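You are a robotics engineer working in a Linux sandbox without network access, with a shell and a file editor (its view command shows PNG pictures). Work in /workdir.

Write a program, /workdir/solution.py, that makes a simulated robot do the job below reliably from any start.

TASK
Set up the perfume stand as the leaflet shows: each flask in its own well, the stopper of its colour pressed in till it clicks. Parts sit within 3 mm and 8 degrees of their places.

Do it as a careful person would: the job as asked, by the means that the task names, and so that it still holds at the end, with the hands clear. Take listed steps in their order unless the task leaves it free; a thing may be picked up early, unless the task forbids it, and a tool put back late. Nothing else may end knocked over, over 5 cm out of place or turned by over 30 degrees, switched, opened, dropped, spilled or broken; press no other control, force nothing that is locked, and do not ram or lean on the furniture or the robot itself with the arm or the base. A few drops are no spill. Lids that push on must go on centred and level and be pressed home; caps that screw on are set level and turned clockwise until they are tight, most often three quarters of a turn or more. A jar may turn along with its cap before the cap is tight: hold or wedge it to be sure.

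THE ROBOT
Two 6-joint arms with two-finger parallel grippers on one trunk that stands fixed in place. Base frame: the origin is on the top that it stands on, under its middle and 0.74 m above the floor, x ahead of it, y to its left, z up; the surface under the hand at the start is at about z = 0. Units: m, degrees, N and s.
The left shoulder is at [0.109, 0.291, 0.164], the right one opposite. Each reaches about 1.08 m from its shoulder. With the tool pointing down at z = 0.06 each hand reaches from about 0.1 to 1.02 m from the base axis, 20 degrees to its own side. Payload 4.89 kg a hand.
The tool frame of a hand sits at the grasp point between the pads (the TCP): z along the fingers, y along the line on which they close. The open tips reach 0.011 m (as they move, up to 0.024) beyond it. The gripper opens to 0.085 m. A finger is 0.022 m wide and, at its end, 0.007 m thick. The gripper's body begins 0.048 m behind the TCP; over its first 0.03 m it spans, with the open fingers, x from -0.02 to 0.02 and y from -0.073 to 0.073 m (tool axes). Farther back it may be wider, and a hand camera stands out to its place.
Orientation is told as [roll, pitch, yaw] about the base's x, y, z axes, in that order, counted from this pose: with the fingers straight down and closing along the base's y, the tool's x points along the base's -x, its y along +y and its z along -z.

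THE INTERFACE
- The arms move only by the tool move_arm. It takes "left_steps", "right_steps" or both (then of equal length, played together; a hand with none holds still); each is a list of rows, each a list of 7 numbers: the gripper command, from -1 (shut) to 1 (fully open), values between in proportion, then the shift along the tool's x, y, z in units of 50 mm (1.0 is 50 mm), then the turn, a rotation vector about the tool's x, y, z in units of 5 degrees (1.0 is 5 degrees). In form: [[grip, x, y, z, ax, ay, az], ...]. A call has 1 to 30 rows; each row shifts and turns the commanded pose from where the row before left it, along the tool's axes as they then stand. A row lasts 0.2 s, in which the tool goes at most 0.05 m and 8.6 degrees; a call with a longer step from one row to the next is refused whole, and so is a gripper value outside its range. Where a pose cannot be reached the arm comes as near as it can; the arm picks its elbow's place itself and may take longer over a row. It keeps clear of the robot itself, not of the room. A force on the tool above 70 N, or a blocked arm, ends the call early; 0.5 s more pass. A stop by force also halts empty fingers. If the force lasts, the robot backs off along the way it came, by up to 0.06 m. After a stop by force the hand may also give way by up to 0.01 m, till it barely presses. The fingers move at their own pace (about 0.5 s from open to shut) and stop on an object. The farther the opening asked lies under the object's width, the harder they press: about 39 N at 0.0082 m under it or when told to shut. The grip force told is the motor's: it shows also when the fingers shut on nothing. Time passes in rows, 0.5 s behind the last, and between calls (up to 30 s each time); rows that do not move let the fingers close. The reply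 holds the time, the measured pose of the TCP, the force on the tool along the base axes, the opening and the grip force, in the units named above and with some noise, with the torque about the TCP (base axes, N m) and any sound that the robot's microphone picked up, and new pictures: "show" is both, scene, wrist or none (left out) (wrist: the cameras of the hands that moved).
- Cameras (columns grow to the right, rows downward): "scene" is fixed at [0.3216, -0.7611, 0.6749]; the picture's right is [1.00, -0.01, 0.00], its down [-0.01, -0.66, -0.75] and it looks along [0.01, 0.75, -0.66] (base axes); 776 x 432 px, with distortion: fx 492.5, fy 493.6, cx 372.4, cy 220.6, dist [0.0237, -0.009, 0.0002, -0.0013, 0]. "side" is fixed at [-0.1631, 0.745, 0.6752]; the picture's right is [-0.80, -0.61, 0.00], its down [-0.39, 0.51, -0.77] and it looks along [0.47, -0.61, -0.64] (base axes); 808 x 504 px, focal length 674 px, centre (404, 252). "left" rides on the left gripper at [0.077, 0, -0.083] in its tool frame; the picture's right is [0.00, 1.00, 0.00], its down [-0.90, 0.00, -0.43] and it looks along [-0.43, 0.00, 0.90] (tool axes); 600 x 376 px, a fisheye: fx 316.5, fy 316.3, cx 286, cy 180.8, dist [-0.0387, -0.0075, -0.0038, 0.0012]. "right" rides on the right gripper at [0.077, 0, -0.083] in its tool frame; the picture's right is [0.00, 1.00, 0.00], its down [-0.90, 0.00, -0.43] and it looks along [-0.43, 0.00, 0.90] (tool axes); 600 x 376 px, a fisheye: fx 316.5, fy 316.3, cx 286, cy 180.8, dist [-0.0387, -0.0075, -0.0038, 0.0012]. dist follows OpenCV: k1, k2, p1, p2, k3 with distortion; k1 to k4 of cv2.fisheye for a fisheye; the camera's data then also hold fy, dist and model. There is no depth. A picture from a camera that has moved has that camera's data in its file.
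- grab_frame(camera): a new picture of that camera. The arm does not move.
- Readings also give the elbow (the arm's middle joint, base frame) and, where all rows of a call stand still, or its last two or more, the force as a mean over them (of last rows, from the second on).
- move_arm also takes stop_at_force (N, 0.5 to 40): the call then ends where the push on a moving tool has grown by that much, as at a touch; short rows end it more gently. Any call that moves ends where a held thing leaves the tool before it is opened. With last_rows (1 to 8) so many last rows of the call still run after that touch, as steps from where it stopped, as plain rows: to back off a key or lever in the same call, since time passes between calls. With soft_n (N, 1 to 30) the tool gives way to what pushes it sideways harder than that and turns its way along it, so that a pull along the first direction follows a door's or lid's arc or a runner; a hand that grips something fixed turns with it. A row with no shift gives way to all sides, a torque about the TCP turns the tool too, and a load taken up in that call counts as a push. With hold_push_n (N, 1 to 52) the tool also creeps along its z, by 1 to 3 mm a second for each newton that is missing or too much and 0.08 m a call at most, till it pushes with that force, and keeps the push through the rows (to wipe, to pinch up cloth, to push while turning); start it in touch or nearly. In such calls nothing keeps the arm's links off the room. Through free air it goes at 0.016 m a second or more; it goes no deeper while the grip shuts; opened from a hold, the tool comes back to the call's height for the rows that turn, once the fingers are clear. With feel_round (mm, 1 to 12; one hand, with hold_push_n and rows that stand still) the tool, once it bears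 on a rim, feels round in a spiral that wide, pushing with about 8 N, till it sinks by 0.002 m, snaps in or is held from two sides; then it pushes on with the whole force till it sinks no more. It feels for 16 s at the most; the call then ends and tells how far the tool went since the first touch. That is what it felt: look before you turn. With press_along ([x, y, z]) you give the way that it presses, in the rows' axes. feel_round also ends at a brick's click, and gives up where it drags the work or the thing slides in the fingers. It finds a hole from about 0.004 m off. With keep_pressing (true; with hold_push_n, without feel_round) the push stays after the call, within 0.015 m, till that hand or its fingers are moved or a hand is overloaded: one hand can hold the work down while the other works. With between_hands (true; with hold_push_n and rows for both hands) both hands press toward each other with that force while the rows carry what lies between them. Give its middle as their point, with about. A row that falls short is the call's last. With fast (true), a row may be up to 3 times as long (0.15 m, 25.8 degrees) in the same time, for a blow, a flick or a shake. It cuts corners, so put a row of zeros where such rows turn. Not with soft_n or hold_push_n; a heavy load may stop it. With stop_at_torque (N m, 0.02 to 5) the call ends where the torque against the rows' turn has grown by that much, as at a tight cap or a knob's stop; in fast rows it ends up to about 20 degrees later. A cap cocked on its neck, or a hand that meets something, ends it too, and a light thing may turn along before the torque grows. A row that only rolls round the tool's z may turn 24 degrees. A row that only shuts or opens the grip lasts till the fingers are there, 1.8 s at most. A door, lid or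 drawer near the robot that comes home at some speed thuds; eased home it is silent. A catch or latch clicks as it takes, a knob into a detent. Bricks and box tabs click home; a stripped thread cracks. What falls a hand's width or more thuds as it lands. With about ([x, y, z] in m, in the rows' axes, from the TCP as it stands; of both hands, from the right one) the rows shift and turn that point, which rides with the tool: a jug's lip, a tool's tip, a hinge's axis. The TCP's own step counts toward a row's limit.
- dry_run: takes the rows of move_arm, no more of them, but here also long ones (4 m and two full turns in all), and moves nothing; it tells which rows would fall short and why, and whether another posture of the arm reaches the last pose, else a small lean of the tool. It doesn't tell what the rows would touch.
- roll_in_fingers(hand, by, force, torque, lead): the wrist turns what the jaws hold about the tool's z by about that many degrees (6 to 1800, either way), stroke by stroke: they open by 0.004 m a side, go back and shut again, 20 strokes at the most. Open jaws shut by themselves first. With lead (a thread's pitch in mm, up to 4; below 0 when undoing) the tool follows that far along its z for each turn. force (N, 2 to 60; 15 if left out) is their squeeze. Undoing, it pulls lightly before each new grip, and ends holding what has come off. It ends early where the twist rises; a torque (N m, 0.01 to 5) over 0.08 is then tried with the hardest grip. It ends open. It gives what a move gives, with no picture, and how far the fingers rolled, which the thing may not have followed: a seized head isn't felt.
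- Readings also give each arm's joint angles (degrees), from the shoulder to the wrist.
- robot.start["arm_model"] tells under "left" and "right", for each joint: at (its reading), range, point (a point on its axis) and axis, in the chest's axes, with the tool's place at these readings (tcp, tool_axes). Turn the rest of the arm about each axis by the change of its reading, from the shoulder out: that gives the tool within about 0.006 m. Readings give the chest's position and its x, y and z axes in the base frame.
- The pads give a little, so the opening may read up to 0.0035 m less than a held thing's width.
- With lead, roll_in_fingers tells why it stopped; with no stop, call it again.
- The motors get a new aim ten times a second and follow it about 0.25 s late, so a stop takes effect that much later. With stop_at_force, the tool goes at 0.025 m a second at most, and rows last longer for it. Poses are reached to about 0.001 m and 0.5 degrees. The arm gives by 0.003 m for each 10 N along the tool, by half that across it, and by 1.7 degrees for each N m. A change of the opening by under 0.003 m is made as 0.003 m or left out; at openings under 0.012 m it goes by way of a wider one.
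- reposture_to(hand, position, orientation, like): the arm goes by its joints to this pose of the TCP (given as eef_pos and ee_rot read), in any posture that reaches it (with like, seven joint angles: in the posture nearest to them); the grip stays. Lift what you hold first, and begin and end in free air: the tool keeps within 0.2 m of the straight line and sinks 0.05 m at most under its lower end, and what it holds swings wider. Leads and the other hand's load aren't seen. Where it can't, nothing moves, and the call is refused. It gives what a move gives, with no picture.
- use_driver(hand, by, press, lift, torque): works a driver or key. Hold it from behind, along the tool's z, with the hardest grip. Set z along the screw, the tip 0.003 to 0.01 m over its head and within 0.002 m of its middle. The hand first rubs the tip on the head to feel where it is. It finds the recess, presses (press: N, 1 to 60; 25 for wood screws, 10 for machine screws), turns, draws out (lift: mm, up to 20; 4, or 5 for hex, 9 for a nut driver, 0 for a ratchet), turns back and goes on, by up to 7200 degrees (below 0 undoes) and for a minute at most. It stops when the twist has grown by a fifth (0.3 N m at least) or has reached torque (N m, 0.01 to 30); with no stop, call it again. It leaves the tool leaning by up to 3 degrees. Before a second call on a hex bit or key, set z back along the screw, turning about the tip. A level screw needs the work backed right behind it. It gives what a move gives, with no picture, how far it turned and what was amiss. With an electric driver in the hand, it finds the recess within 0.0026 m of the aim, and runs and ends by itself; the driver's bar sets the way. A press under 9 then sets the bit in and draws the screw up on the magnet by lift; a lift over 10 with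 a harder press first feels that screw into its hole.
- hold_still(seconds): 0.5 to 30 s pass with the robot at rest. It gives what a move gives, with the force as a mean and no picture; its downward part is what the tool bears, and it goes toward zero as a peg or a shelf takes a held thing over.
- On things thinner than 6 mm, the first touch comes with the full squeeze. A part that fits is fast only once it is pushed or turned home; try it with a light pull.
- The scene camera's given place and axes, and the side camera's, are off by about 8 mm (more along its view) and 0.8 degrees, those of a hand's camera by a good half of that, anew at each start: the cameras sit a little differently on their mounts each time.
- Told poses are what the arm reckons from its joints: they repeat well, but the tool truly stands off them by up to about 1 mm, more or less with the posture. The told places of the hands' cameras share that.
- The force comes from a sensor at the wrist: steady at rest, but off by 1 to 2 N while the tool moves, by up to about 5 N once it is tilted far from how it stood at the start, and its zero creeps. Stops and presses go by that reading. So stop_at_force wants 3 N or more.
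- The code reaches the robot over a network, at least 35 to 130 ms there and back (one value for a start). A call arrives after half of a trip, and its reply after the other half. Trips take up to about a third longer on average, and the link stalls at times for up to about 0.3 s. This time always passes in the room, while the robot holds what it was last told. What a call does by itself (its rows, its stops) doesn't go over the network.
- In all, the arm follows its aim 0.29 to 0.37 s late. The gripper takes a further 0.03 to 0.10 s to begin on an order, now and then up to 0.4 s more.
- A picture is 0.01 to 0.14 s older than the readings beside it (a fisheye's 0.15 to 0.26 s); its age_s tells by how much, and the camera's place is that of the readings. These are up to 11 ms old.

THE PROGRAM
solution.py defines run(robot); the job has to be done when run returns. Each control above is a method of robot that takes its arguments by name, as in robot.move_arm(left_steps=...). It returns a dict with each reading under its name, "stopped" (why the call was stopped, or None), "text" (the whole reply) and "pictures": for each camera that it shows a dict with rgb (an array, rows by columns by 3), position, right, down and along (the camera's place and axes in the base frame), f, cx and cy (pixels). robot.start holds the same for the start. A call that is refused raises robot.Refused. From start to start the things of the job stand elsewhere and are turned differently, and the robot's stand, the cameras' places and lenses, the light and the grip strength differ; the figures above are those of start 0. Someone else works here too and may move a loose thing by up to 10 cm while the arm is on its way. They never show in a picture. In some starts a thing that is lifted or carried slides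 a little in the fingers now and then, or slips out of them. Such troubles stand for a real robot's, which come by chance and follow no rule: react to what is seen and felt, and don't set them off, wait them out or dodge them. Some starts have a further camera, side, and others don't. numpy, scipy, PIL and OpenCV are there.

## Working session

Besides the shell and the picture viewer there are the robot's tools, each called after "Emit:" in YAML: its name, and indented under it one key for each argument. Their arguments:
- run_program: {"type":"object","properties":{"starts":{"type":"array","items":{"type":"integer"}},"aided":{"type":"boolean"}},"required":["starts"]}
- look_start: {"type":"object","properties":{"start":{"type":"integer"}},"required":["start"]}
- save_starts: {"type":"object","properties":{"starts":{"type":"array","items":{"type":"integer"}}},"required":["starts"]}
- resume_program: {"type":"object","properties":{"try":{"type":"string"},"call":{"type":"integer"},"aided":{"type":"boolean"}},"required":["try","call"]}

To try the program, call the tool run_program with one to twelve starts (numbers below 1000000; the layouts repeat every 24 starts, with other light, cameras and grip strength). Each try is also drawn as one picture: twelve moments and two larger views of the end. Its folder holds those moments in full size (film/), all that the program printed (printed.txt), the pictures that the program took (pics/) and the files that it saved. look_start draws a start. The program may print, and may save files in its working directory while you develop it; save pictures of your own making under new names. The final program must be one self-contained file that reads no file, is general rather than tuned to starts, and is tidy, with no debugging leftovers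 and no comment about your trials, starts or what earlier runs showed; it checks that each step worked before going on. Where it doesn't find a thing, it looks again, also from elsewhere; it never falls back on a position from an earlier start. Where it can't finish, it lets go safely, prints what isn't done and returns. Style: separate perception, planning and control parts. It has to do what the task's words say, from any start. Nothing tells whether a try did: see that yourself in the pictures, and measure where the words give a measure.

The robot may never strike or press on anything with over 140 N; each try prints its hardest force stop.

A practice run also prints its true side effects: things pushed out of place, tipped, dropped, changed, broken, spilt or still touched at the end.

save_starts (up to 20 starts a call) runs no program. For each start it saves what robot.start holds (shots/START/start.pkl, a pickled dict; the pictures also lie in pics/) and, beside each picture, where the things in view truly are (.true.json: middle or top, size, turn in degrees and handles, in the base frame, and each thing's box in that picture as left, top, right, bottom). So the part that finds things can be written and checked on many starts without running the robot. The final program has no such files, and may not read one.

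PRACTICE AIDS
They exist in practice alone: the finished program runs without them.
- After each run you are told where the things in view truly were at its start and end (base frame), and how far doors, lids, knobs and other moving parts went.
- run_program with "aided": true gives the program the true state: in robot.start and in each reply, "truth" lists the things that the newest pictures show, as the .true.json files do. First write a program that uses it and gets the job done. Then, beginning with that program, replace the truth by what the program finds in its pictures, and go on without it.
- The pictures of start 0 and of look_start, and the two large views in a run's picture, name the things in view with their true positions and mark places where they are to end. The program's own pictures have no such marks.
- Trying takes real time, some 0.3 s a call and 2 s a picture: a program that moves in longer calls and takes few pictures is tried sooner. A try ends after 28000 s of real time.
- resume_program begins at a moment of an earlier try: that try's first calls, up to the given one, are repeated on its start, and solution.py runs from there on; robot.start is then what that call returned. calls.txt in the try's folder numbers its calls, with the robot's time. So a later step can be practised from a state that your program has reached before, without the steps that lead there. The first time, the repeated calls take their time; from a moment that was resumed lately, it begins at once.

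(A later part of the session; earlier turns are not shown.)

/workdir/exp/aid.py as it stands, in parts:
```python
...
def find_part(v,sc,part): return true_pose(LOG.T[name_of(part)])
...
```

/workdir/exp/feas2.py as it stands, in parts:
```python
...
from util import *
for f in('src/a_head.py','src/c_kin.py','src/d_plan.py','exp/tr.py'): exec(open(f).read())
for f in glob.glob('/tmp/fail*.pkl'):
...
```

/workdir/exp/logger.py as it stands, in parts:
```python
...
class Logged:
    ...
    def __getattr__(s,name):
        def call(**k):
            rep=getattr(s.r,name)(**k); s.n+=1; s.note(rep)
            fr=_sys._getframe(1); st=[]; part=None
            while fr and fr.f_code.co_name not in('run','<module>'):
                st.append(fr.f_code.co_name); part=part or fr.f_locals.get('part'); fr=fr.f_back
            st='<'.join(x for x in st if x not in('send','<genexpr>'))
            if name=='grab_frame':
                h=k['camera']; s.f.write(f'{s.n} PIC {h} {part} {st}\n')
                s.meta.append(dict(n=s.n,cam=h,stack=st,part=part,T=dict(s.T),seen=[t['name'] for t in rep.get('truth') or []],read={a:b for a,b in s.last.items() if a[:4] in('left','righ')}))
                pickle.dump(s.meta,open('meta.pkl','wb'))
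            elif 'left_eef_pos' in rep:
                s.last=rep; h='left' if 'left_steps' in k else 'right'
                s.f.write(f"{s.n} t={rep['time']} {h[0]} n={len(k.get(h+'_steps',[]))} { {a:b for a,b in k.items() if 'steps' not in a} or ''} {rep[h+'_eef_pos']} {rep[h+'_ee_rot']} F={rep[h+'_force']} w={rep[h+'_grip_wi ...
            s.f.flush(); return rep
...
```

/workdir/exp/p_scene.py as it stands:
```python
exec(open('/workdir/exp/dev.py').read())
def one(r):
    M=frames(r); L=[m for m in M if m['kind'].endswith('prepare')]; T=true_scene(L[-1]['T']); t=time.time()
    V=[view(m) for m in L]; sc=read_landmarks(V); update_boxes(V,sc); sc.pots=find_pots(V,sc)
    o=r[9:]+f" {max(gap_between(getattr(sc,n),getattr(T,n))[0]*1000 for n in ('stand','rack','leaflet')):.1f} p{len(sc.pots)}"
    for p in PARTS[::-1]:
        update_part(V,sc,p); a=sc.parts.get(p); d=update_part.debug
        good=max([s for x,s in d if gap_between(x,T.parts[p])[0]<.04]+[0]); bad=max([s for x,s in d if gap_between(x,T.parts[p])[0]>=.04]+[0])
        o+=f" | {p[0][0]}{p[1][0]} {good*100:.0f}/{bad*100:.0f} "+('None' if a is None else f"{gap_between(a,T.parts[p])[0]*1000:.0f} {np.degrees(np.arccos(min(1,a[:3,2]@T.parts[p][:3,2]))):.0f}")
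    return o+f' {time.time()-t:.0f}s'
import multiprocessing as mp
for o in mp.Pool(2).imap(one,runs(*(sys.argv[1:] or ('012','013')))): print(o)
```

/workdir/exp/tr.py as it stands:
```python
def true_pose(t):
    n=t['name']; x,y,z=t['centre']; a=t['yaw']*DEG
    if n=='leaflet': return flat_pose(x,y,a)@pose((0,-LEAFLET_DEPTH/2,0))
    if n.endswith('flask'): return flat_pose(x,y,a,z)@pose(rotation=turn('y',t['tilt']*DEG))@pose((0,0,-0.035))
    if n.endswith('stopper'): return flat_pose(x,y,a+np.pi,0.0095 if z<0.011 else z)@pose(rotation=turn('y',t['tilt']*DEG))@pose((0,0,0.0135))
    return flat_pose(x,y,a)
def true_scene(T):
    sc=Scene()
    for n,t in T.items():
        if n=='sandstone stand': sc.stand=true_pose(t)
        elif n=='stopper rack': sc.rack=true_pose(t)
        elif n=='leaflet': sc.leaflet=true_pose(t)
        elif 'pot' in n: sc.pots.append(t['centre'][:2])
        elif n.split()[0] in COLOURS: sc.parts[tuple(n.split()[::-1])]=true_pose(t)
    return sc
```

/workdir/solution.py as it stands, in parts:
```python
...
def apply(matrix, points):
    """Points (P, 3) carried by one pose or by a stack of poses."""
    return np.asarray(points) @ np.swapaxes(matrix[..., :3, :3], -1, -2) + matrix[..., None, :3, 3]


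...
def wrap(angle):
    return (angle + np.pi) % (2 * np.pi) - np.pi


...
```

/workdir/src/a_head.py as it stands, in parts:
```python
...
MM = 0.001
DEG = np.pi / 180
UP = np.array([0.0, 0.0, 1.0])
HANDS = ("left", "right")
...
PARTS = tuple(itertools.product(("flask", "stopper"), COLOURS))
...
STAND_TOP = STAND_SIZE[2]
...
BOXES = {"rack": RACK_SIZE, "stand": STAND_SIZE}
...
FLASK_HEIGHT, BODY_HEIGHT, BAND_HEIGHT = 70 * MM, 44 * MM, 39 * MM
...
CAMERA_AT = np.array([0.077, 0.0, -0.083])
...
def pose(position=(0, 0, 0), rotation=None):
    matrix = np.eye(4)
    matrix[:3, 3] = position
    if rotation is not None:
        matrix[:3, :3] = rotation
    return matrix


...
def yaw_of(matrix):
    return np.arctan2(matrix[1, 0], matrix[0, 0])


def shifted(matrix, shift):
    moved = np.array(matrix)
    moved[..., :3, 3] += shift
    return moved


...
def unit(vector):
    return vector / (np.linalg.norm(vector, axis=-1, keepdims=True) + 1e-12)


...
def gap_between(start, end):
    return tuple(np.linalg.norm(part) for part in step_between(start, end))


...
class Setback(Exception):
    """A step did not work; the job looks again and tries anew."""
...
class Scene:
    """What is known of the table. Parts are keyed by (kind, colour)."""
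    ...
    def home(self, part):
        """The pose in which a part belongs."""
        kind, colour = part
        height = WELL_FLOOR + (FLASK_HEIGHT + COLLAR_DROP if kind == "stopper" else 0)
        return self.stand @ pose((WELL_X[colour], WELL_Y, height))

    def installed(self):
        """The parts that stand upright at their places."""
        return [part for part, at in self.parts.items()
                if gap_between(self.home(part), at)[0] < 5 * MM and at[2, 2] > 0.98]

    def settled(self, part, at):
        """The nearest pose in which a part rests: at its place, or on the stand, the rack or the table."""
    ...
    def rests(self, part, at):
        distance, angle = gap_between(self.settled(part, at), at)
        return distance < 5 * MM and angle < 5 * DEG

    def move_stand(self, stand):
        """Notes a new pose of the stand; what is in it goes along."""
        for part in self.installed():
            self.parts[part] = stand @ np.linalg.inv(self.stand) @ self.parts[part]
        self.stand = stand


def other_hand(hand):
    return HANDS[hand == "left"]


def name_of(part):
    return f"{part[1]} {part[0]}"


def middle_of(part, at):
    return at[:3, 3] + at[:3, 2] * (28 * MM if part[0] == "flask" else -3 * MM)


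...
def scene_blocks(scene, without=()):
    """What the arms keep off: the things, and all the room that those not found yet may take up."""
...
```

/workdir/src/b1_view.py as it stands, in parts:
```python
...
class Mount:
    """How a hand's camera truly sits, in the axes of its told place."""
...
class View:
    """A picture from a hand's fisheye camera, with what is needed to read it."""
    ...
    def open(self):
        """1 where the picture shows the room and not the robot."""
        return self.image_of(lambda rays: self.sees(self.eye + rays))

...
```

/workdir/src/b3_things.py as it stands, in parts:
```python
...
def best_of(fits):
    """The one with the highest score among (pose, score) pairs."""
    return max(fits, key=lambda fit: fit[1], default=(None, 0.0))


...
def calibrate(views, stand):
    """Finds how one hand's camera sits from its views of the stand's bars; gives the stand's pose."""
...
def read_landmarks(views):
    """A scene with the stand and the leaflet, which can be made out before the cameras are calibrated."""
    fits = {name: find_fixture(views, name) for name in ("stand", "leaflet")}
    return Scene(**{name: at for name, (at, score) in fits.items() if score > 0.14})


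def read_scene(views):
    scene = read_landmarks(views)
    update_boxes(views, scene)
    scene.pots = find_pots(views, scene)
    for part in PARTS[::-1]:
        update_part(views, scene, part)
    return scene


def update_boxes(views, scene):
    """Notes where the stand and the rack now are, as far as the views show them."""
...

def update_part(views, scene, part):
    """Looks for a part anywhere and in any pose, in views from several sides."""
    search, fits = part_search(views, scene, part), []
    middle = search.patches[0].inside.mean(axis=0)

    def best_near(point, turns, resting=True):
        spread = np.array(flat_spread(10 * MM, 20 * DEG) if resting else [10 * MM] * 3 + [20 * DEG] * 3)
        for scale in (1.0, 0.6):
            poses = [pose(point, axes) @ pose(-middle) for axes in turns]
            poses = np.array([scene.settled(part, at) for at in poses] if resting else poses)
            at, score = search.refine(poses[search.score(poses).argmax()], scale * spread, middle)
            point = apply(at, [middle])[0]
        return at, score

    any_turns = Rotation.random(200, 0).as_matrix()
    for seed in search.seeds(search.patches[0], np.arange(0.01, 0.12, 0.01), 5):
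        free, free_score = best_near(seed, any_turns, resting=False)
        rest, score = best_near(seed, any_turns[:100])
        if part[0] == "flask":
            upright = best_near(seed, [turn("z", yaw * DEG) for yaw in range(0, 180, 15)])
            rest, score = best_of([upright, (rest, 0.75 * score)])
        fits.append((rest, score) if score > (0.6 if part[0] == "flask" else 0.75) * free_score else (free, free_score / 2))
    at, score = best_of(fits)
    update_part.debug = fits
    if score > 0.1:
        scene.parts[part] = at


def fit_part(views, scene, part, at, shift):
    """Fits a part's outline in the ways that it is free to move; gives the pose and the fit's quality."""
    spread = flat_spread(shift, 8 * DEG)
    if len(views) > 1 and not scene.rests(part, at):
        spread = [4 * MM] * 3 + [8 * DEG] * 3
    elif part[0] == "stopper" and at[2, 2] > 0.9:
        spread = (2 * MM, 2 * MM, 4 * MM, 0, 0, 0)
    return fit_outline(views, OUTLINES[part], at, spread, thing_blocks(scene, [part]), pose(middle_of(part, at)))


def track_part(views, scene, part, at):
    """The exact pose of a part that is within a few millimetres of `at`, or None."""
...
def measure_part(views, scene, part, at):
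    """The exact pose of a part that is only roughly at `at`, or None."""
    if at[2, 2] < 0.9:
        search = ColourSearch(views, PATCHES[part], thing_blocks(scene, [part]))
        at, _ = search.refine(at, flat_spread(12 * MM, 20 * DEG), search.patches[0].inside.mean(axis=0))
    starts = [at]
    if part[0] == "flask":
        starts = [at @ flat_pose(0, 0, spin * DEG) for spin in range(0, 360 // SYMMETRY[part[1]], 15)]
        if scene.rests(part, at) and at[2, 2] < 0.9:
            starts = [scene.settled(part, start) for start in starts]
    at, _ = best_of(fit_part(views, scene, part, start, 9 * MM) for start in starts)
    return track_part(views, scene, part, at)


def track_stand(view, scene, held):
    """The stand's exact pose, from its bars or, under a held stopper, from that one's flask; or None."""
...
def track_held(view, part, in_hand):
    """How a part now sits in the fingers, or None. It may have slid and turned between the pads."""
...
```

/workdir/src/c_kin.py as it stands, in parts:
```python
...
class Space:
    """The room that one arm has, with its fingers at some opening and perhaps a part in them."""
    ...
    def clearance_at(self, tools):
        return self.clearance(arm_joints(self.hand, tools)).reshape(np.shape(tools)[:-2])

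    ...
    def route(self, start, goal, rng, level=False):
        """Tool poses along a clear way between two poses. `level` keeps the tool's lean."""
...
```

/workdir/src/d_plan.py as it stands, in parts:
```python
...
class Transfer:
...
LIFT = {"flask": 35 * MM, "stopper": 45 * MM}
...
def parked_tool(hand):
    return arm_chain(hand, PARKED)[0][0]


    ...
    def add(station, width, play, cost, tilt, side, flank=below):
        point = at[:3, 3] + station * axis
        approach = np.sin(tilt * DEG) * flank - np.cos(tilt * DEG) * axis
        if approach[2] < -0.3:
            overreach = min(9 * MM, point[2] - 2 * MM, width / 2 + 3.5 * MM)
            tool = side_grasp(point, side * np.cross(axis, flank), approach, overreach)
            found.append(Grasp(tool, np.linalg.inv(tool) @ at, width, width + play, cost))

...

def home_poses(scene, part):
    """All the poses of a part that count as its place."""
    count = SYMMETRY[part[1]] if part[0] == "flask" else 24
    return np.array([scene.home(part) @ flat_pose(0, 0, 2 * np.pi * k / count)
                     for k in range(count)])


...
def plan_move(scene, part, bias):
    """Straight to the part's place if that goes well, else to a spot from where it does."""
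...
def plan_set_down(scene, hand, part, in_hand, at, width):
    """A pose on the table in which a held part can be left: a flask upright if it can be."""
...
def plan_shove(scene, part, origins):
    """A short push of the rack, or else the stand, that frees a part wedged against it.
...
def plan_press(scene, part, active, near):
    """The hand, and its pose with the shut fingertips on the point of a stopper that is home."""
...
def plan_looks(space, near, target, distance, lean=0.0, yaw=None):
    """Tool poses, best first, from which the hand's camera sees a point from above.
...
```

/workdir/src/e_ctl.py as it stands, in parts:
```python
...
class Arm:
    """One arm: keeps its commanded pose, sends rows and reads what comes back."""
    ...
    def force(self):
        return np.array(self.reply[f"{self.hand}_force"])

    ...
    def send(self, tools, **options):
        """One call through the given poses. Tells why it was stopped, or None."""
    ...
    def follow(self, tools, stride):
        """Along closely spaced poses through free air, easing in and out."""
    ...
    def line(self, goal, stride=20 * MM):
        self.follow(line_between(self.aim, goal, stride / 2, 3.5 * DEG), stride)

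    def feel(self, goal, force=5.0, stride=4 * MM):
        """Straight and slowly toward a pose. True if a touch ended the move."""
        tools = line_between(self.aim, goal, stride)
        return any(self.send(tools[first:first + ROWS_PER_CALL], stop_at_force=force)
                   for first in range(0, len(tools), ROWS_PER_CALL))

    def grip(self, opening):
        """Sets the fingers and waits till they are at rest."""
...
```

```bash
cd /workdir && export OMP_NUM_THREADS=1 && cp src/f_job.py exp/f_job_old.py && python - <<'E'
p='src/b3_things.py'; s=open(p).read()
s=s.replace('''    scene = read_landmarks(views)
    update_boxes(views, scene)
''','''    scene = read_landmarks(views)
    update_boxes(views, scene)
    if scene.stand is None:
        raise Setback("the stand is not found")
''')
s=s.replace('''    if len(views) > 1 and not scene.rests(part, at):
        spread = [4 * MM] * 3 + [8 * DEG] * 3
''','''    if len(views) > 1:
        spread = [4 * MM] * 3 + [8 * DEG] * 3
''')
open(p,'w').write(s)

p='src/d_plan.py'; s=open(p).read()
s=s.replace('''def home_poses(scene, part):''','''def clamped(in_hand):
    """How a part sits once the pads have closed on its round flank: centred and square to them."""
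    axis = in_hand[:3, 2]
    if abs(axis[1]) > 0.5:
        return in_hand
    squaring = Rotation.from_rotvec(np.cross(axis, unit(axis * (1, 0, 1)))).as_matrix()
    return pose(in_hand[:3, 3] * (1, 0, 1), squaring @ in_hand[:3, :3])


def home_poses(scene, part):''')
open(p,'w').write(s)
E
cat > src/f_job.py <<'E'
# ======================================================================================
# THE JOB
# ======================================================================================

SAFE_HEIGHT = 0.38
TRAVEL_OPENING = 33 * MM
# Points on the left hand's side of the table, each with the hand's turn in degrees.
SURVEY_POINTS = ((0.5, 0.44, 90), (0.42, 0.36, 0), (0.44, 0.06, 0), (0.2, 0.04, 0), (0.24, 0.32, 0))
# Views of the stand: distance, then lean and turn in degrees.
CALIBRATION_LOOKS = ((0.19, 0, 90), (0.32, 15, 20), (0.19, 0, -90), (0.26, 30, -60))
CLOSE_RANGE, SEARCH_RANGE, SURVEY_RANGE = 0.18, 0.3, 0.48
PRESS_LIMIT = 55.0
TRIES_PER_PART = 14


class Job:
    """The steps of the job, each checked, and what to do when one of them fails."""

    def __init__(self, robot):
        self.troubles = Setback, robot.Refused
        self.arms = {hand: Arm(robot, hand) for hand in HANDS}
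        self.arm = self.arms["right"]
        self.mounts = {hand: Mount() for hand in HANDS}
        self.scene = Scene()
        self.origins, self.last_seen = {}, {}
        self.held = None
        self.done = set()
        self.tries = dict.fromkeys(PARTS, 0)
        self.mishaps = []
        self.rng = np.random.default_rng(0)

    # ---- getting about

    def space(self):
        other = self.arms[other_hand(self.arm.hand)]
        opening = self.arm.width if self.held else max(self.arm.width, self.arm.opening)
        return Space(self.arm.hand, other.aim, scene_blocks(self.scene), opening, self.held)

    def travel(self, goal):
        try:
            self.arm.follow(self.space().route(self.arm.aim, goal, self.rng, bool(self.held)),
                            30 * MM if self.held else 43 * MM)
        except Setback:
            self.mishaps.append((self.arm.hand, goal))
            raise

    def park(self):
        self.travel(parked_tool(self.arm.hand))

    def use(self, hand):
        """Only one arm works at a time; the other one is parked."""
        if hand != self.arm.hand:
            self.park()
            self.arm = self.arms[hand]

    def bias(self, hand, tools):
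        """Keep to the arm at work, and away from poses at which something has gone wrong."""
        cost = np.full(len(tools), 0.0 if hand == self.arm.hand else 0.5)
        for other, tool in self.mishaps:
            apart = np.abs(tools - tool)
            alike = (apart[:, :3, 3].max(axis=1) < 0.06) & (apart[:, :3, :3].max(axis=(1, 2)) < 0.2)
            cost += 1.5 * alike * (other == hand)
        return cost

    # ---- looking

    def view(self):
        picture = self.arm.picture()
        return View(picture, self.mounts[self.arm.hand], self.arm.tool, self.arm.width)

    def look(self, target, distance, lean=0.0, yaw=None):
        """A list with one view of a point; it is empty if the hand finds no place to look from."""
        for tool in plan_looks(self.space(), self.arm.aim, np.array(target), distance, lean, yaw):
            with contextlib.suppress(*self.troubles):
                self.travel(tool)
                return [self.view()]
        return []

    def look_around(self, target, distance):
        """Views of a point from three sides."""
        yaws = self.rng.uniform(-np.pi, np.pi) + np.array([0, 120, 240]) * DEG
        return [view for yaw in yaws for view in self.look(target, distance, 32 * DEG, yaw)]

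    def survey(self, scatter):
        """Views of the whole table, from both hands; `scatter` varies where from."""
        views = []
        for hand in (self.arm.hand, other_hand(self.arm.hand)):
            self.use(hand)
            side = 1 if hand == "left" else -1
            for x, y, yaw in SURVEY_POINTS:
                dx, dy, lean, spin = scatter * self.rng.uniform(-1, 1, 4) * (0.08, 0.1, 0.5, np.pi)
                views += self.look((x + dx, side * y + dy, 0), SURVEY_RANGE, abs(lean), side * yaw * DEG + spin)
        return views

    def prepare(self, scatter):
        """Clears the arms away, finds the things, and measures how each hand's camera sits."""
        for arm in self.arms.values():
            arm.line(shifted(arm.aim, UP * max(0.0, SAFE_HEIGHT - arm.aim[2, 3])), 40 * MM)
            arm.grip(TRAVEL_OPENING)
        self.use(other_hand(self.arm.hand))
        views = self.survey(scatter)
        self.scene = read_landmarks(views)
        if self.scene.stand is None:
            raise Setback("the stand is not found")
        for hand in (self.arm.hand, other_hand(self.arm.hand)):
            self.use(hand)
            stand = self.scene.stand
            for distance, lean, yaw in CALIBRATION_LOOKS:
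                views += self.look(stand[:3, 3] + UP * STAND_TOP, distance, lean * DEG, yaw_of(stand) + yaw * DEG)
            self.scene.stand = calibrate([view for view in views if view.mount is self.mounts[hand]], stand)
        self.scene = read_scene(views)
        self.origins = {name: getattr(self.scene, name) for name in BOXES}

    def lose(self, part, at):
        """Notes that a part is not at the pose where it was taken to be."""
        self.scene.parts.pop(part, None)
        self.done.discard(part)
        self.last_seen[part] = middle_of(part, at) * (1, 1, 0) + UP * STAND_TOP

    def search(self, part):
        """Looks for a part around where it last was, then over the whole table."""
        views = []
        for attempt in range(3):
            if attempt > 0:
                views += self.survey(scatter=attempt - 1)
            elif part in self.last_seen:
                views += self.look_around(self.last_seen.pop(part), SEARCH_RANGE)
            if views:
                update_boxes(views, self.scene)
                at = find_part(views, self.scene, part)
                if at is not None and self.measure(part, at, self.look_around(middle_of(part, at), CLOSE_RANGE)):
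                    return
        self.tries[part] += TRIES_PER_PART // 3
        raise Setback(f"the {name_of(part)} is not found")

    def measure(self, part, at, views):
        """Notes the exact pose of a part that is roughly at `at`; False if the views don't show it there."""
        found = measure_part(views, self.scene, part, at) if views else None
        if found is not None:
            self.scene.parts[part] = found
        return found is not None

    def examine(self, part):
        """Measures a part's pose from close by, after a search if it is not where it was."""
        at = self.scene.parts.get(part)
        if at is not None:
            look = self.look if self.scene.rests(part, at) else self.look_around
            if self.measure(part, at, look(middle_of(part, at), CLOSE_RANGE)):
                return
            self.lose(part, at)
        self.search(part)

    def confirm(self, part, tolerance=3 * MM):
        """Checks from where the hand stands that a part is still where it was measured."""
        at = self.scene.parts[part]
        found = track_part([self.view()], self.scene, part, at)
        if found is None:
            self.lose(part, at)
            raise Setback(f"the {name_of(part)} is no longer where it was")
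        self.scene.parts[part] = found
        if gap_between(at, found)[0] > tolerance:
            raise Setback(f"the {name_of(part)} has shifted")

    def check_load(self, view):
        """Measures how the part now sits in the fingers."""
        part, in_hand = self.held
        found = track_held(view, part, in_hand)
        if found is None:
            raise Setback(f"the {name_of(part)} does not sit well in the fingers")
        self.held = part, found

    def inspect(self):
        """Looks the stand over; a part that is not seen at its place is due again."""
        views = self.look_around(self.scene.stand[:3, 3] + UP * FLASK_HEIGHT, 0.22)
        if views:
            update_boxes(views, self.scene)
            for part in sorted(self.done):
                at = self.scene.parts[part]
                found = track_part(views, self.scene, part, at)
                if found is None or not self.scene.is_home(part, found):
                    self.lose(part, at)

    # ---- taking and setting down

    def pick(self, part, grasp):
        arm, tool = self.arm, grasp.tool
        arm.grip(grasp.opening)
        self.travel(shifted(tool, UP * LIFT[part[0]]))
        self.confirm(part)
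        if arm.feel(tool) and (arm.tool - tool)[2, 3] > 2 * MM:
            self.mishaps.append((arm.hand, tool))
            raise Setback(f"the fingers touched something on the way to the {name_of(part)}")
        self.confirm(part)
        arm.grip(max(0.0, grasp.width - (9 * MM if grasp.width < 30 * MM else 4 * MM)))
        if abs(arm.width - grasp.width) > 2.5 * MM:
            self.mishaps.append((arm.hand, tool))
            raise Setback(f"the fingers did not close on the {name_of(part)}")
        self.held = part, clamped(np.linalg.inv(arm.tool) @ self.scene.parts.pop(part))
        arm.line(shifted(tool, UP * LIFT[part[0]]), 12 * MM)
        self.check_load(self.view())

    def hover_over_home(self, part, on_stand):
        """Brings the held part over its place, by sight. Gives the tool pose that puts it there."""
        def hover():
            place = self.scene.stand @ on_stand @ np.linalg.inv(self.held[1])
            return shifted(place, UP * LIFT[part[0]])

        for _ in range(4):
            self.travel(hover())
            view = self.view()
            self.check_load(view)
            stand = track_stand(view, self.scene, self.held)
            if stand is None:
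                self.travel(shifted(hover(), UP * 0.1))
                update_boxes([self.view()], self.scene)
                continue
            self.scene.move_stand(stand)
            distance, angle = gap_between(self.arm.tool, hover())
            if distance < 4 * MM and angle < 5 * DEG:
                self.arm.line(hover())
                return shifted(hover(), -UP * LIFT[part[0]])
        self.mishaps.append((self.arm.hand, hover()))
        raise Setback(f"the {name_of(part)} is not seen over its place")

    def release(self, at, opening):
        part, _ = self.held
        self.held = None
        self.scene.parts[part] = at
        self.arm.grip(opening)
        self.arm.line(shifted(self.arm.aim, UP * LIFT[part[0]]), 15 * MM)

    def lay_down(self, goal, opening):
        part, in_hand = self.held
        place = goal @ np.linalg.inv(in_hand)
        self.travel(shifted(place, UP * LIFT[part[0]]))
        self.arm.feel(shifted(place, -UP * 0.5 * MM), 4.0, 3 * MM)
        self.release(goal, opening)

    def seat_flask(self, part, on_stand, opening):
        """Lowers the held flask till it bears on the floor of its well."""
        arm = self.arm
        for _ in range(3):
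            place = self.hover_over_home(part, on_stand)
            arm.feel(shifted(place, -UP * 5 * MM), 5.0, 3 * MM)
            if (arm.tool - place)[2, 3] > 4 * MM:
                arm.send([arm.aim] * 3, hold_push_n=8, feel_round=4)
                arm.aim = arm.tool
            if (arm.tool - place)[2, 3] < 4 * MM:
                self.release(place @ self.held[1], opening)
                return
            arm.line(shifted(place, UP * LIFT["flask"]), 12 * MM)
        raise Setback(f"the {name_of(part)} does not go into its well")

    def insert_stopper(self, part, on_stand, opening):
        """Lowers the held stopper into the neck. Depth is what the camera tells least well, so
        a wand that meets the rim is tried nearer and farther."""
        arm = self.arm
        for depth in (0, 4 * MM, -4 * MM, 8 * MM, -8 * MM):
            place = self.hover_over_home(part, on_stand)
            aside = shifted(place, depth * unit(-(place[:3, :3] @ CAMERA_AT) * (1, 1, 0)))
            arm.line(shifted(aside, UP * LIFT["stopper"]))
            arm.feel(shifted(aside, UP * 3 * MM), 4.0, 3 * MM)
            if (arm.tool - place)[2, 3] < 16 * MM:
                self.release(place @ self.held[1], opening)
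                return
            arm.line(shifted(aside, UP * LIFT["stopper"]), 12 * MM)
        raise Setback(f"the {name_of(part)} does not go into the neck")

    def press(self, part):
        """Presses a stopper that stands in its flask till it clicks."""
        hand, tool = plan_press(self.scene, part, self.arm.hand, self.arm.aim)
        self.use(hand)
        arm, above = self.arm, shifted(tool, UP * 20 * MM)
        self.travel(above)
        self.confirm(part, 6 * MM)
        arm.grip(0.0)
        free = arm.force[2]
        if arm.feel(shifted(tool, UP * 3 * MM), 5.0, 3 * MM):
            self.lose(part, self.scene.home(part))
            raise Setback(f"the {name_of(part)} stands too high")
        clicked = False
        while not clicked and arm.force[2] - free < PRESS_LIMIT:
            if arm.send([shifted(arm.aim, -UP * 2 * MM)] * 2) or (arm.tool - tool)[2, 3] < -5 * MM:
                self.lose(part, self.scene.home(part))
                raise Setback(f"the fingertips did not bear on the {name_of(part)}")
            clicked = "snap" in arm.heard or "click" in arm.heard
        self.scene.parts[part] = self.scene.home(part)
        arm.line(above, 10 * MM)
        arm.grip(TRAVEL_OPENING)
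        self.confirm(part, 5 * MM)

    def make_room(self, part):
        shove = plan_shove(self.scene, part, self.origins)
        if shove is None:
            raise Setback(f"no hand can take the {name_of(part)}")
        name, hand, first, last = shove
        self.use(hand)
        self.arm.grip(20 * MM)
        self.travel(shifted(first, UP * 0.04))
        if not self.arm.feel(first):
            self.arm.feel(last, 20.0)
        self.arm.line(shifted(self.arm.aim, unit((first - last)[:3, 3]) * 6 * MM))
        self.arm.line(shifted(self.arm.aim, UP * 0.04))
        update_boxes(self.look_around(getattr(self.scene, name)[:3, 3], SEARCH_RANGE), self.scene)

    # ---- the order of things

    def advance(self, part):
        """Takes a part one step toward being done."""
        if part not in self.scene.parts:
            self.search(part)
        elif part not in self.scene.installed():
            self.move(part)
        else:
            (self.press if part[0] == "stopper" else self.examine)(part)
            if part in self.scene.installed():
                self.done.add(part)

    def move(self, part):
        """Carries a part to its place, or to a spot from where it can be carried there."""
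        plan = plan_move(self.scene, part, self.bias)
        self.use(plan.hand if plan else self.arm.hand)
        self.examine(part)
        if part in self.scene.installed():
            return
        plan = plan_move(self.scene, part, self.bias)
        if plan is None:
            self.make_room(part)
            return
        self.use(plan.hand)
        self.pick(part, plan.grasp)
        if plan.to_insert:
            insert = self.seat_flask if part[0] == "flask" else self.insert_stopper
            insert(part, np.linalg.inv(self.scene.stand) @ plan.goal, plan.grasp.opening)
        else:
            self.lay_down(plan.goal, plan.grasp.opening)

    def next_part(self):
        """Lost parts first, then flasks, then stoppers; among them, the easiest to get at."""
        def effort(part):
            if part not in self.scene.parts or part in self.scene.installed():
                return -1
            plan = plan_move(self.scene, part, self.bias)
            return (plan.cost if plan else 50) + max(0, self.tries[part] - 3)

        due = [part for part in PARTS if part not in self.done and self.tries[part] < TRIES_PER_PART]
        lost = [part for part in due if part not in self.scene.parts]
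        flasks = [part for part in due if part[0] == "flask"]
        stoppers = [part for part in due if ("flask", part[1]) in self.done]
        return min(lost or flasks or stoppers, key=effort, default=None)

    def free_hand(self):
        """Backs the hand off; what it still holds is set down on a free spot of the table."""
        arm = self.arm
        arm.send([arm.aim] * 2)
        if self.held and arm.width < arm.opening + 1.5 * MM:
            self.lose(self.held[0], arm.tool @ self.held[1])
            self.held = None
        if not self.held:
            arm.grip(max(arm.width + 6 * MM, 20 * MM) if arm.width > arm.opening + MM else arm.opening)
        rises = [shifted(arm.aim, UP * rise) for rise in (0.01, 0.03, 0.05)]
        arm.line(rises[np.argmax(self.space().clearance_at(rises))], 12 * MM)
        if self.held:
            part, in_hand = self.held
            goal = plan_set_down(self.scene, arm.hand, part, in_hand, arm.tool @ in_hand, arm.width)
            self.lay_down(goal, arm.width + 10 * MM)
        arm.grip(TRAVEL_OPENING)

    def recover(self):
        """Frees the hand after a setback. As a last resort, a part is lowered where it is and let go."""
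        if not any(self.attempt(self.free_hand) for _ in range(3)) and self.held:
            arm, (part, in_hand) = self.arm, self.held
            arm.feel(shifted(arm.aim, -UP * arm.aim[2, 3]), 4.0)
            at = arm.tool @ in_hand
            self.attempt(self.release, at, arm.width + 10 * MM)
            self.lose(part, at)

    def attempt(self, step, *arguments):
        """Runs a step and tells whether it worked."""
        try:
            step(*arguments)
        except self.troubles as trouble:
            print(f"Setback: {trouble}.")
            return False
        return True

    def work(self):
        if not any(self.attempt(self.prepare, scatter) for scatter in (0, 1, 1)):
            return
        while part := self.next_part():
            self.tries[part] += 1
            if not self.attempt(self.advance, part):
                self.recover()
            if len(self.done) == len(PARTS):
                self.inspect()

    def withdraw(self):
        for _ in range(3):
            if self.attempt(self.park):
                return
            self.recover()


def run(robot):
    job = Job(robot)
    job.attempt(job.work)
    job.attempt(job.withdraw)
    missing = [name_of(part) for part in PARTS if part not in job.done]
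    print("Not done: " + ", ".join(missing) + "." if missing else "The perfume stand is set up.")
E
python - <<'E'
p='/workdir/src/b3_things.py'; s=open(p).read()
s=s.replace('''    for part in PARTS[::-1]:
        update_part(views, scene, part)
''','''    for part in PARTS[::-1]:
        if (at := find_part(views, scene, part)) is not None:
            scene.parts[part] = at
''')
s=s.replace('''def update_part(views, scene, part):
    """Looks for a part anywhere and in any pose, in views from several sides."""''','''def find_part(views, scene, part):
    """The rough pose of a part that may be anywhere, in views from several sides; or None."""''')
s=s.replace('''    update_part.debug = fits
    if score > 0.1:
        scene.parts[part] = at
''','''    find_part.debug = fits
    return at if score > 0.1 else None
''')
s=s.replace('''    at, _ = best_of(fit_part(views, scene, part, start, 9 * MM) for start in starts)
    return track_part(views, scene, part, at)
''','''    at, _ = best_of(fit_part(views, scene, part, start, 9 * MM) for start in starts)
    at = track_part(views, scene, part, at)
    return scene.settled(part, at) if at is not None and scene.rests(part, at) else at
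''')
open(p,'w').write(s)
p='/workdir/src/a_head.py'; s=open(p).read()
s=s.replace('''    def installed(self):
        """The parts that stand upright at their places."""
        return [part for part, at in self.parts.items()
                if gap_between(self.home(part), at)[0] < 5 * MM and at[2, 2] > 0.98]
''','''    def is_home(self, part, at):
        return gap_between(self.home(part), at)[0] < 5 * MM and at[2, 2] > 0.98

    def installed(self):
        """The parts that stand upright at their places."""
        return [part for part, at in self.parts.items() if self.is_home(part, at)]
''')
open(p,'w').write(s)
E
sed -i 's/update_part(V,sc,p); a=sc.parts.get(p); d=update_part.debug/a=find_part(V,sc,p); d=find_part.debug; sc.parts.update({} if a is None else {p:a})/' /workdir/exp/p_scene.py
grep -n "press" /workdir/runs/013*start31/log.txt | head -30
```

```text
192:192 t=314.6 r n=5  [0.1176, 0.0451, 0.1669] [0.4, 0.1, 105.0] F=[-0.2, -0.4, -0.4] w=0.0317   | follow<travel<press<advance<work
193:193 t=315.5 r n=1  [0.1175, 0.0451, 0.1668] [0.4, 0.2, 105.0] F=[-0.2, -0.3, -0.3] w=0.0317   | picture<view<confirm<press<advance<work
194:194 PIC right ('stopper', 'orange') picture<view<confirm<press<advance<work
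195:195 t=316.7 r n=1  [0.1176, 0.0451, 0.1668] [0.4, 0.2, 105.0] F=[-0.2, -0.2, -0.5] w=0.0   | grip<press<advance<work
196:196 t=318.6 r n=6 {'stop_at_force': 5.0} [0.1177, 0.045, 0.1495] [0.4, 0.2, 105.0] F=[0.2, -0.1, -0.1] w=0.0   | feel<press<advance<work
197:197 t=319.7 r n=2  [0.1176, 0.0451, 0.148] [0.4, 0.2, 105.0] F=[0.5, -0.3, 1.5] w=0.0   | press<advance<work
198:198 t=320.8 r n=2  [0.1176, 0.0453, 0.1479] [0.3, 0.1, 105.0] F=[0.2, -0.6, 5.2] w=0.0   | press<advance<work
199:199 t=321.9 r n=2  [0.1178, 0.0455, 0.1478] [0.3, 0.1, 105.0] F=[-0.1, -1.2, 10.0] w=0.0   | press<advance<work
200:200 t=323.0 r n=2  [0.1178, 0.0455, 0.1476] [0.2, 0.0, 105.0] F=[-0.6, -1.6, 15.0] w=0.0   | press<advance<work
201:201 t=324.1 r n=2  [0.1174, 0.0455, 0.1475] [0.2, 0.0, 105.0] F=[-0.2, -1.3, 17.3] w=0.0   | press<advance<work
202:202 t=325.2 r n=2  [0.1179, 0.0463, 0.1472] [0.1, -0.1, 105.0] F=[-0.2, -1.4, 22.0] w=0.0   | press<advance<work
203:203 t=326.3 r n=2  [0.1179, 0.0472, 0.1467] [0.0, -0.2, 105.0] F=[-0.1, -0.8, 25.8] w=0.0   | press<advance<work
204:204 t=327.4 r n=2  [0.1174, 0.0462, 0.1464] [0.1, 0.0, 105.0] F=[-0.7, -4.5, 31.9] w=0.0 snap  | press<advance<work
205:205 t=329.1 r n=5  [0.1171, 0.0448, 0.1664] [0.4, 0.2, 105.0] F=[0.4, 0.1, 0.0] w=0.0   | follow<line<press<advance<work
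206:206 t=330.2 r n=1  [0.1171, 0.0448, 0.1663] [0.4, 0.2, 105.0] F=[0.5, 0.0, 0.0] w=0.0329   | grip<press<advance<work
207:207 t=331.1 r n=1  [0.1171, 0.0448, 0.1663] [0.4, 0.2, 105.0] F=[0.6, 0.2, 0.0] w=0.0329   | picture<view<confirm<press<advance<work
208:208 PIC right ('stopper', 'orange') picture<view<confirm<press<advance<work
239:239 t=385.8 r n=5  [0.1171, -0.0255, 0.1663] [0.1, -0.2, 45.2] F=[-0.3, 0.0, -0.1] w=0.0317   | follow<travel<press<advance<work
240:240 t=386.7 r n=1  [0.1171, -0.0254, 0.1664] [0.1, -0.2, 45.1] F=[-0.4, 0.0, -0.1] w=0.0317   | picture<view<confirm<press<advance<work
241:241 PIC right ('stopper', 'red') picture<view<confirm<press<advance<work
242:242 t=387.8 r n=1  [0.1171, -0.0254, 0.1663] [0.1, -0.2, 45.1] F=[-0.3, 0.2, -0.1] w=0.0   | grip<press<advance<work
243:243 t=389.7 r n=6 {'stop_at_force': 5.0} [0.1173, -0.0255, 0.1498] [0.1, -0.2, 45.1] F=[-0.1, -0.4, 0.1] w=0.0   | feel<press<advance<work
244:244 t=390.8 r n=2  [0.1171, -0.0256, 0.148] [0.1, -0.2, 45.1] F=[-0.2, -0.9, 1.1] w=0.0   | press<advance<work
245:245 t=391.9 r n=2  [0.1172, -0.0254, 0.1478] [0.1, -0.2, 45.1] F=[-0.5, -0.9, 5.2] w=0.0   | press<advance<work
246:246 t=393.1 r n=2  [0.1175, -0.0247, 0.1475] [0.2, -0.3, 45.1] F=[-0.6, -1.2, 9.8] w=0.0   | press<advance<work
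247:247 t=394.2 r n=2  [0.1181, -0.0248, 0.147] [0.2, -0.4, 45.1] F=[-0.4, -0.6, 14.6] w=0.0   | press<advance<work
248:248 t=395.3 r n=2  [0.1172, -0.0249, 0.1464] [0.2, -0.3, 45.2] F=[-2.3, -3.6, 19.1] w=0.0 snap  | press<advance<work
249:249 t=396.8 r n=4  [0.1172, -0.0258, 0.1664] [0.1, -0.2, 45.1] F=[-0.7, -1.1, -0.3] w=0.0   | follow<line<press<advance<work
250:250 t=397.9 r n=1  [0.1172, -0.0258, 0.1664] [0.1, -0.2, 45.1] F=[-0.5, -1.1, -0.4] w=0.0329   | grip<press<advance<work
251:251 t=398.8 r n=1  [0.1172, -0.0258, 0.1664] [0.1, -0.2, 45.1] F=[-0.7, -1.1, -0.2] w=0.0329   | picture<view<confirm<press<advance<work
```

```bash
cd /workdir && python - <<'E'
p='exp/logger.py'; s=open(p).read()
s=s.replace("                pickle.dump(s.meta,open('meta.pkl','wb'))","""                s.meta[-1].update(held=JOB.held,scene=pickle.loads(pickle.dumps(JOB.scene.__dict__)))
                for m in s.meta: m['mount']=JOB.mounts[m['cam']].offset
                pickle.dump(s.meta,open('meta.pkl','wb'))""")
open(p,'w').write(s)
E
cat > exp/hook.py <<'E'
_run=run; _init=Job.__init__
def _i(s,r):
    global JOB; JOB=s; _init(s,r)
Job.__init__=_i
def _say(*a): LOG.f.write('  # '+' '.join(map(str,a))+'\n'); LOG.f.flush()
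def _err(part,at):
    t=LOG.T.get(name_of(part))
    if at is None: return 'None'+('' if t is None else f" true {t['centre']} tilt {t['tilt']}")
    c=apply(at,[(0,0,-.0135 if part[0]=='stopper' else .035)])[0]; tilt=np.degrees(np.arccos(min(1,at[2,2])))
    return f"{np.round(c,3).tolist()} tilt {tilt:.0f}"+('' if t is None else f" err {np.round((c-t['centre'])*1000,1).tolist()} dtilt {tilt-t['tilt']:.0f}")
def _wrap(name,show):
    f=globals()[name]
    def g(*a):
        r=f(*a); _say(name,show(r,getattr(g,'debug',0),*a)); return r
    globals()[name]=g
def _box(n,at):
    t=LOG.T.get(n)
    return 'None' if at is None else f"{np.round(at[:2,3],3).tolist()}"+('' if t is None else f" err {np.round((at[:2,3]-t['centre'][:2])*1000,1).tolist()} {wrap(2*(yaw_of(at)-t['yaw']*DEG))/2/DEG:.1f}")
_wrap('track_part',lambda r,d,v,sc,p,at:f"{name_of(p)} v={len(v)} q={np.round(d,2)} {_err(p,r)}")
_wrap('find_part',lambda r,d,v,sc,p:f"{name_of(p)} {[round(float(s),2) for _,s in d or []]} {_err(p,r)}")
_wrap('track_held',lambda r,d,v,p,ih:f"{name_of(p)} q={np.round(d,2)} {_err(p,None if r is None else v.tool@r)} prior {_err(p,v.tool@ih).split('err')[-1]}")
_wrap('track_stand',lambda r,d,v,sc,h:f"q={d:.2f} {_box('sandstone stand',r)}")
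_wrap('update_boxes',lambda r,d,v,sc:f"{_box('sandstone stand',sc.stand)} {_box('stopper rack',sc.rack)}")
_print=print
def print(*a): _print(LOG.n,*a); _say('PRINT',*a)
def run(robot):
    global LOG; LOG=Logged(robot); _run(LOG)
E
cat > build.sh <<'E'
#!/bin/bash
cd /workdir
if [ "$1" = final ]; then cat src/*.py > solution.py; else cat src/*.py exp/tr.py exp/logger.py exp/hook.py > solution.py; fi
python -c "import ast;ast.parse(open('solution.py').read())" && wc -l solution.py
E
chmod +x build.sh; ./build.sh; python -m pyflakes solution.py 2>&1 | head
```

```text
1908 solution.py
python3.13: No module named pyflakes
```

Emit:
run_program:
  starts: [40,41,42,43]
  aided: true

```text
start 40: the program ran to its end; ended at 679 s after 460 calls; force stops 0; side effects: none; picture: runs/014_start40/film.png
truly, at the start (base frame, m): sandstone stand middle [0.293, -0.177, 0.018], turned -166.0 degrees; red flask middle [0.444, 0.182, 0.035], turned 71.0 degrees; orange flask middle [0.366, 0.052, 0.035], turned -162.0 degrees; green flask middle [0.244, 0.102, 0.035], turned -4.0 degrees; blue flask middle [0.154, -0.031, 0.035], turned 167.0 degrees; red stopper middle [0.393, -0.07, 0.01], turned -113.0 degrees; orange stopper middle [0.224, -0.493, 0.01], turned -98.0 degrees; green stopper middle [0.399, -0.292, 0.01], turned -49.0 degrees; blue stopper middle [0.363, -0.022, 0.01], turned -82.0 degrees; leaflet middle [0.574, -0.125, 0.133], turned -95.0 degrees; clay pot middle [0.64, -0.6, 0.046], turned -90.0 degrees; clay pot middle [0.66, -0.88, 0.046], turned -90.0 degrees; stopper rack middle [0.3, -0.38, 0.02], turned -90.0 degrees
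truly, at the end (base frame, m): sandstone stand middle [0.293, -0.177, 0.018], turned -166.0 degrees; red flask middle [0.397, -0.159, 0.054], turned 43.0 degrees; orange flask middle [0.329, -0.176, 0.054], turned -166.0 degrees; green flask middle [0.261, -0.193, 0.054], turned -46.0 degrees; blue flask middle [0.193, -0.21, 0.054], turned -166.0 degrees; red stopper middle [0.397, -0.159, 0.09], turned 102.0 degrees; orange stopper middle [0.329, -0.176, 0.09], turned 109.0 degrees; green stopper middle [0.261, -0.193, 0.09], turned -91.0 degrees; blue stopper middle [0.193, -0.21, 0.09], turned 104.0 degrees
460 The perfume stand is set up.

start 41: the program ran to its end; ended at 2082 s after 1191 calls; force stops 0; side effects: none; picture: runs/014_start41/film.png
truly, at the start (base frame, m): sandstone stand middle [0.358, 0.07, 0.018], turned 110.0 degrees; red flask middle [0.43, 0.413, 0.035], turned 45.0 degrees; orange flask middle [0.285, 0.304, 0.035], turned -134.0 degrees; green flask middle [0.399, 0.303, 0.035], turned 131.0 degrees; blue flask middle [0.157, 0.25, 0.035], turned -75.0 degrees; red stopper middle [0.236, -0.161, 0.01], turned 130.0 degrees; orange stopper middle [0.216, -0.321, 0.01], turned -95.0 degrees; green stopper middle [0.18, -0.088, 0.01], turned 142.0 degrees; blue stopper middle [0.225, -0.245, 0.01], turned 138.0 degrees; leaflet middle [0.608, 0.149, 0.133], turned -86.0 degrees; clay pot middle [0.64, -0.45, 0.046], turned -90.0 degrees; stopper rack middle [0.3, -0.23, 0.02], turned -90.0 degrees; clay pot middle [0.66, 0.59, 0.046], turned -90.0 degrees
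truly, at the end (base frame, m): sandstone stand middle [0.358, 0.07, 0.018], turned 110.0 degrees; red flask middle [0.386, -0.031, 0.054], turned -3.0 degrees; orange flask middle [0.362, 0.035, 0.054], turned -160.0 degrees; green flask middle [0.339, 0.101, 0.054], turned 110.0 degrees; blue flask middle [0.315, 0.166, 0.054], turned -70.0 degrees; red stopper middle [0.386, -0.031, 0.09], turned -123.0 degrees; orange stopper middle [0.362, 0.035, 0.09], turned -177.0 degrees; green stopper middle [0.339, 0.101, 0.09], turned -127.0 degrees; blue stopper middle [0.315, 0.166, 0.09], turned -128.0 degrees
269 Setback: the blue stopper does not sit well in the fingers.
849 Setback: the blue flask is no longer where it was.
1075 Setback: the blue flask is not found.
1191 Not done: blue flask.

start 42: the program ran to its end; ended at 3047 s after 1902 calls; force stops 1, the hardest at 70 N; side effects: none; picture: runs/014_start42/film.png
truly, at the start (base frame, m): sandstone stand middle [0.39, -0.058, 0.018], turned -98.0 degrees; red flask middle [0.149, 0.255, 0.035], turned 130.0 degrees; orange flask middle [0.23, 0.061, 0.035], turned -41.0 degrees; green flask middle [0.436, 0.224, 0.035], turned 179.0 degrees; blue flask middle [0.271, 0.241, 0.035], turned -88.0 degrees; red stopper middle [0.238, -0.269, 0.01], turned -159.0 degrees; orange stopper middle [0.192, -0.318, 0.01], turned -1.0 degrees; green stopper middle [0.244, -0.188, 0.01], turned -5.0 degrees; blue stopper middle [0.181, -0.251, 0.01], turned 8.0 degrees; leaflet middle [0.61, -0.018, 0.133], turned -89.0 degrees; clay pot middle [0.64, -0.55, 0.046], turned -90.0 degrees; stopper rack middle [0.309, -0.345, 0.02], turned -88.0 degrees; clay pot middle [0.66, -0.83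, 0.046], turned -90.0 degrees
truly, at the end (base frame, m): sandstone stand middle [0.39, -0.057, 0.018], turned -97.0 degrees; red flask middle [0.411, 0.046, 0.054], turned 93.0 degrees; orange flask middle [0.402, -0.023, 0.054], turned -8.0 degrees; green flask middle [0.393, -0.092, 0.054], turned 143.0 degrees; blue flask middle [0.384, -0.162, 0.054], turned -97.0 degrees; red stopper middle [0.411, 0.046, 0.09], turned -155.0 degrees; orange stopper middle [0.402, -0.023, 0.09], turned 153.0 degrees; green stopper middle [0.393, -0.092, 0.09], turned 157.0 degrees; blue stopper middle [0.384, -0.162, 0.09], turned 171.0 degrees
583 Setback: the red flask is not found.
1031 Setback: the orange stopper is not found.
1145 Setback: the orange stopper is not found.
1243 Setback: the orange stopper is not found.
1740 Setback: the fingertips did not bear on the red stopper.
1902 Not done: orange stopper.

start 43: the program ran to its end; ended at 698 s after 450 calls; force stops 0; side effects: none; picture: runs/014_start43/film.png
truly, at the start (base frame, m): sandstone stand middle [0.15, 0.124, 0.018], turned 91.0 degrees; red flask middle [0.343, 0.18, 0.035], turned -129.0 degrees; orange flask middle [0.242, 0.017, 0.035], turned 91.0 degrees; green flask middle [0.329, 0.313, 0.035], turned 162.0 degrees; blue flask middle [0.435, 0.479, 0.035], turned -170.0 degrees; red stopper middle [0.356, -0.157, 0.01], turned 142.0 degrees; orange stopper middle [0.166, -0.242, 0.01], turned 134.0 degrees; green stopper middle [0.345, -0.04, 0.01], turned -140.0 degrees; blue stopper middle [0.22, -0.337, 0.01], turned -97.0 degrees; leaflet middle [0.536, 0.126, 0.133], turned -78.0 degrees; stopper rack middle [0.25, -0.18, 0.02], turned -90.0 degrees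; clay pot middle [0.61, 0.64, 0.046], turned -90.0 degrees
truly, at the end (base frame, m): sandstone stand middle [0.15, 0.124, 0.018], turned 91.0 degrees; red flask middle [0.145, 0.019, 0.054], turned -180.0 degrees; orange flask middle [0.143, 0.088, 0.054], turned 92.0 degrees; green flask middle [0.141, 0.158, 0.054], turned 91.0 degrees; blue flask middle [0.14, 0.229, 0.054], turned 92.0 degrees; red stopper middle [0.145, 0.019, 0.09], turned 14.0 degrees; orange stopper middle [0.143, 0.088, 0.09], turned 13.0 degrees; green stopper middle [0.141, 0.158, 0.09], turned 32.0 degrees; blue stopper middle [0.14, 0.229, 0.09], turned -160.0 degrees
450 The perfume stand is set up.
```

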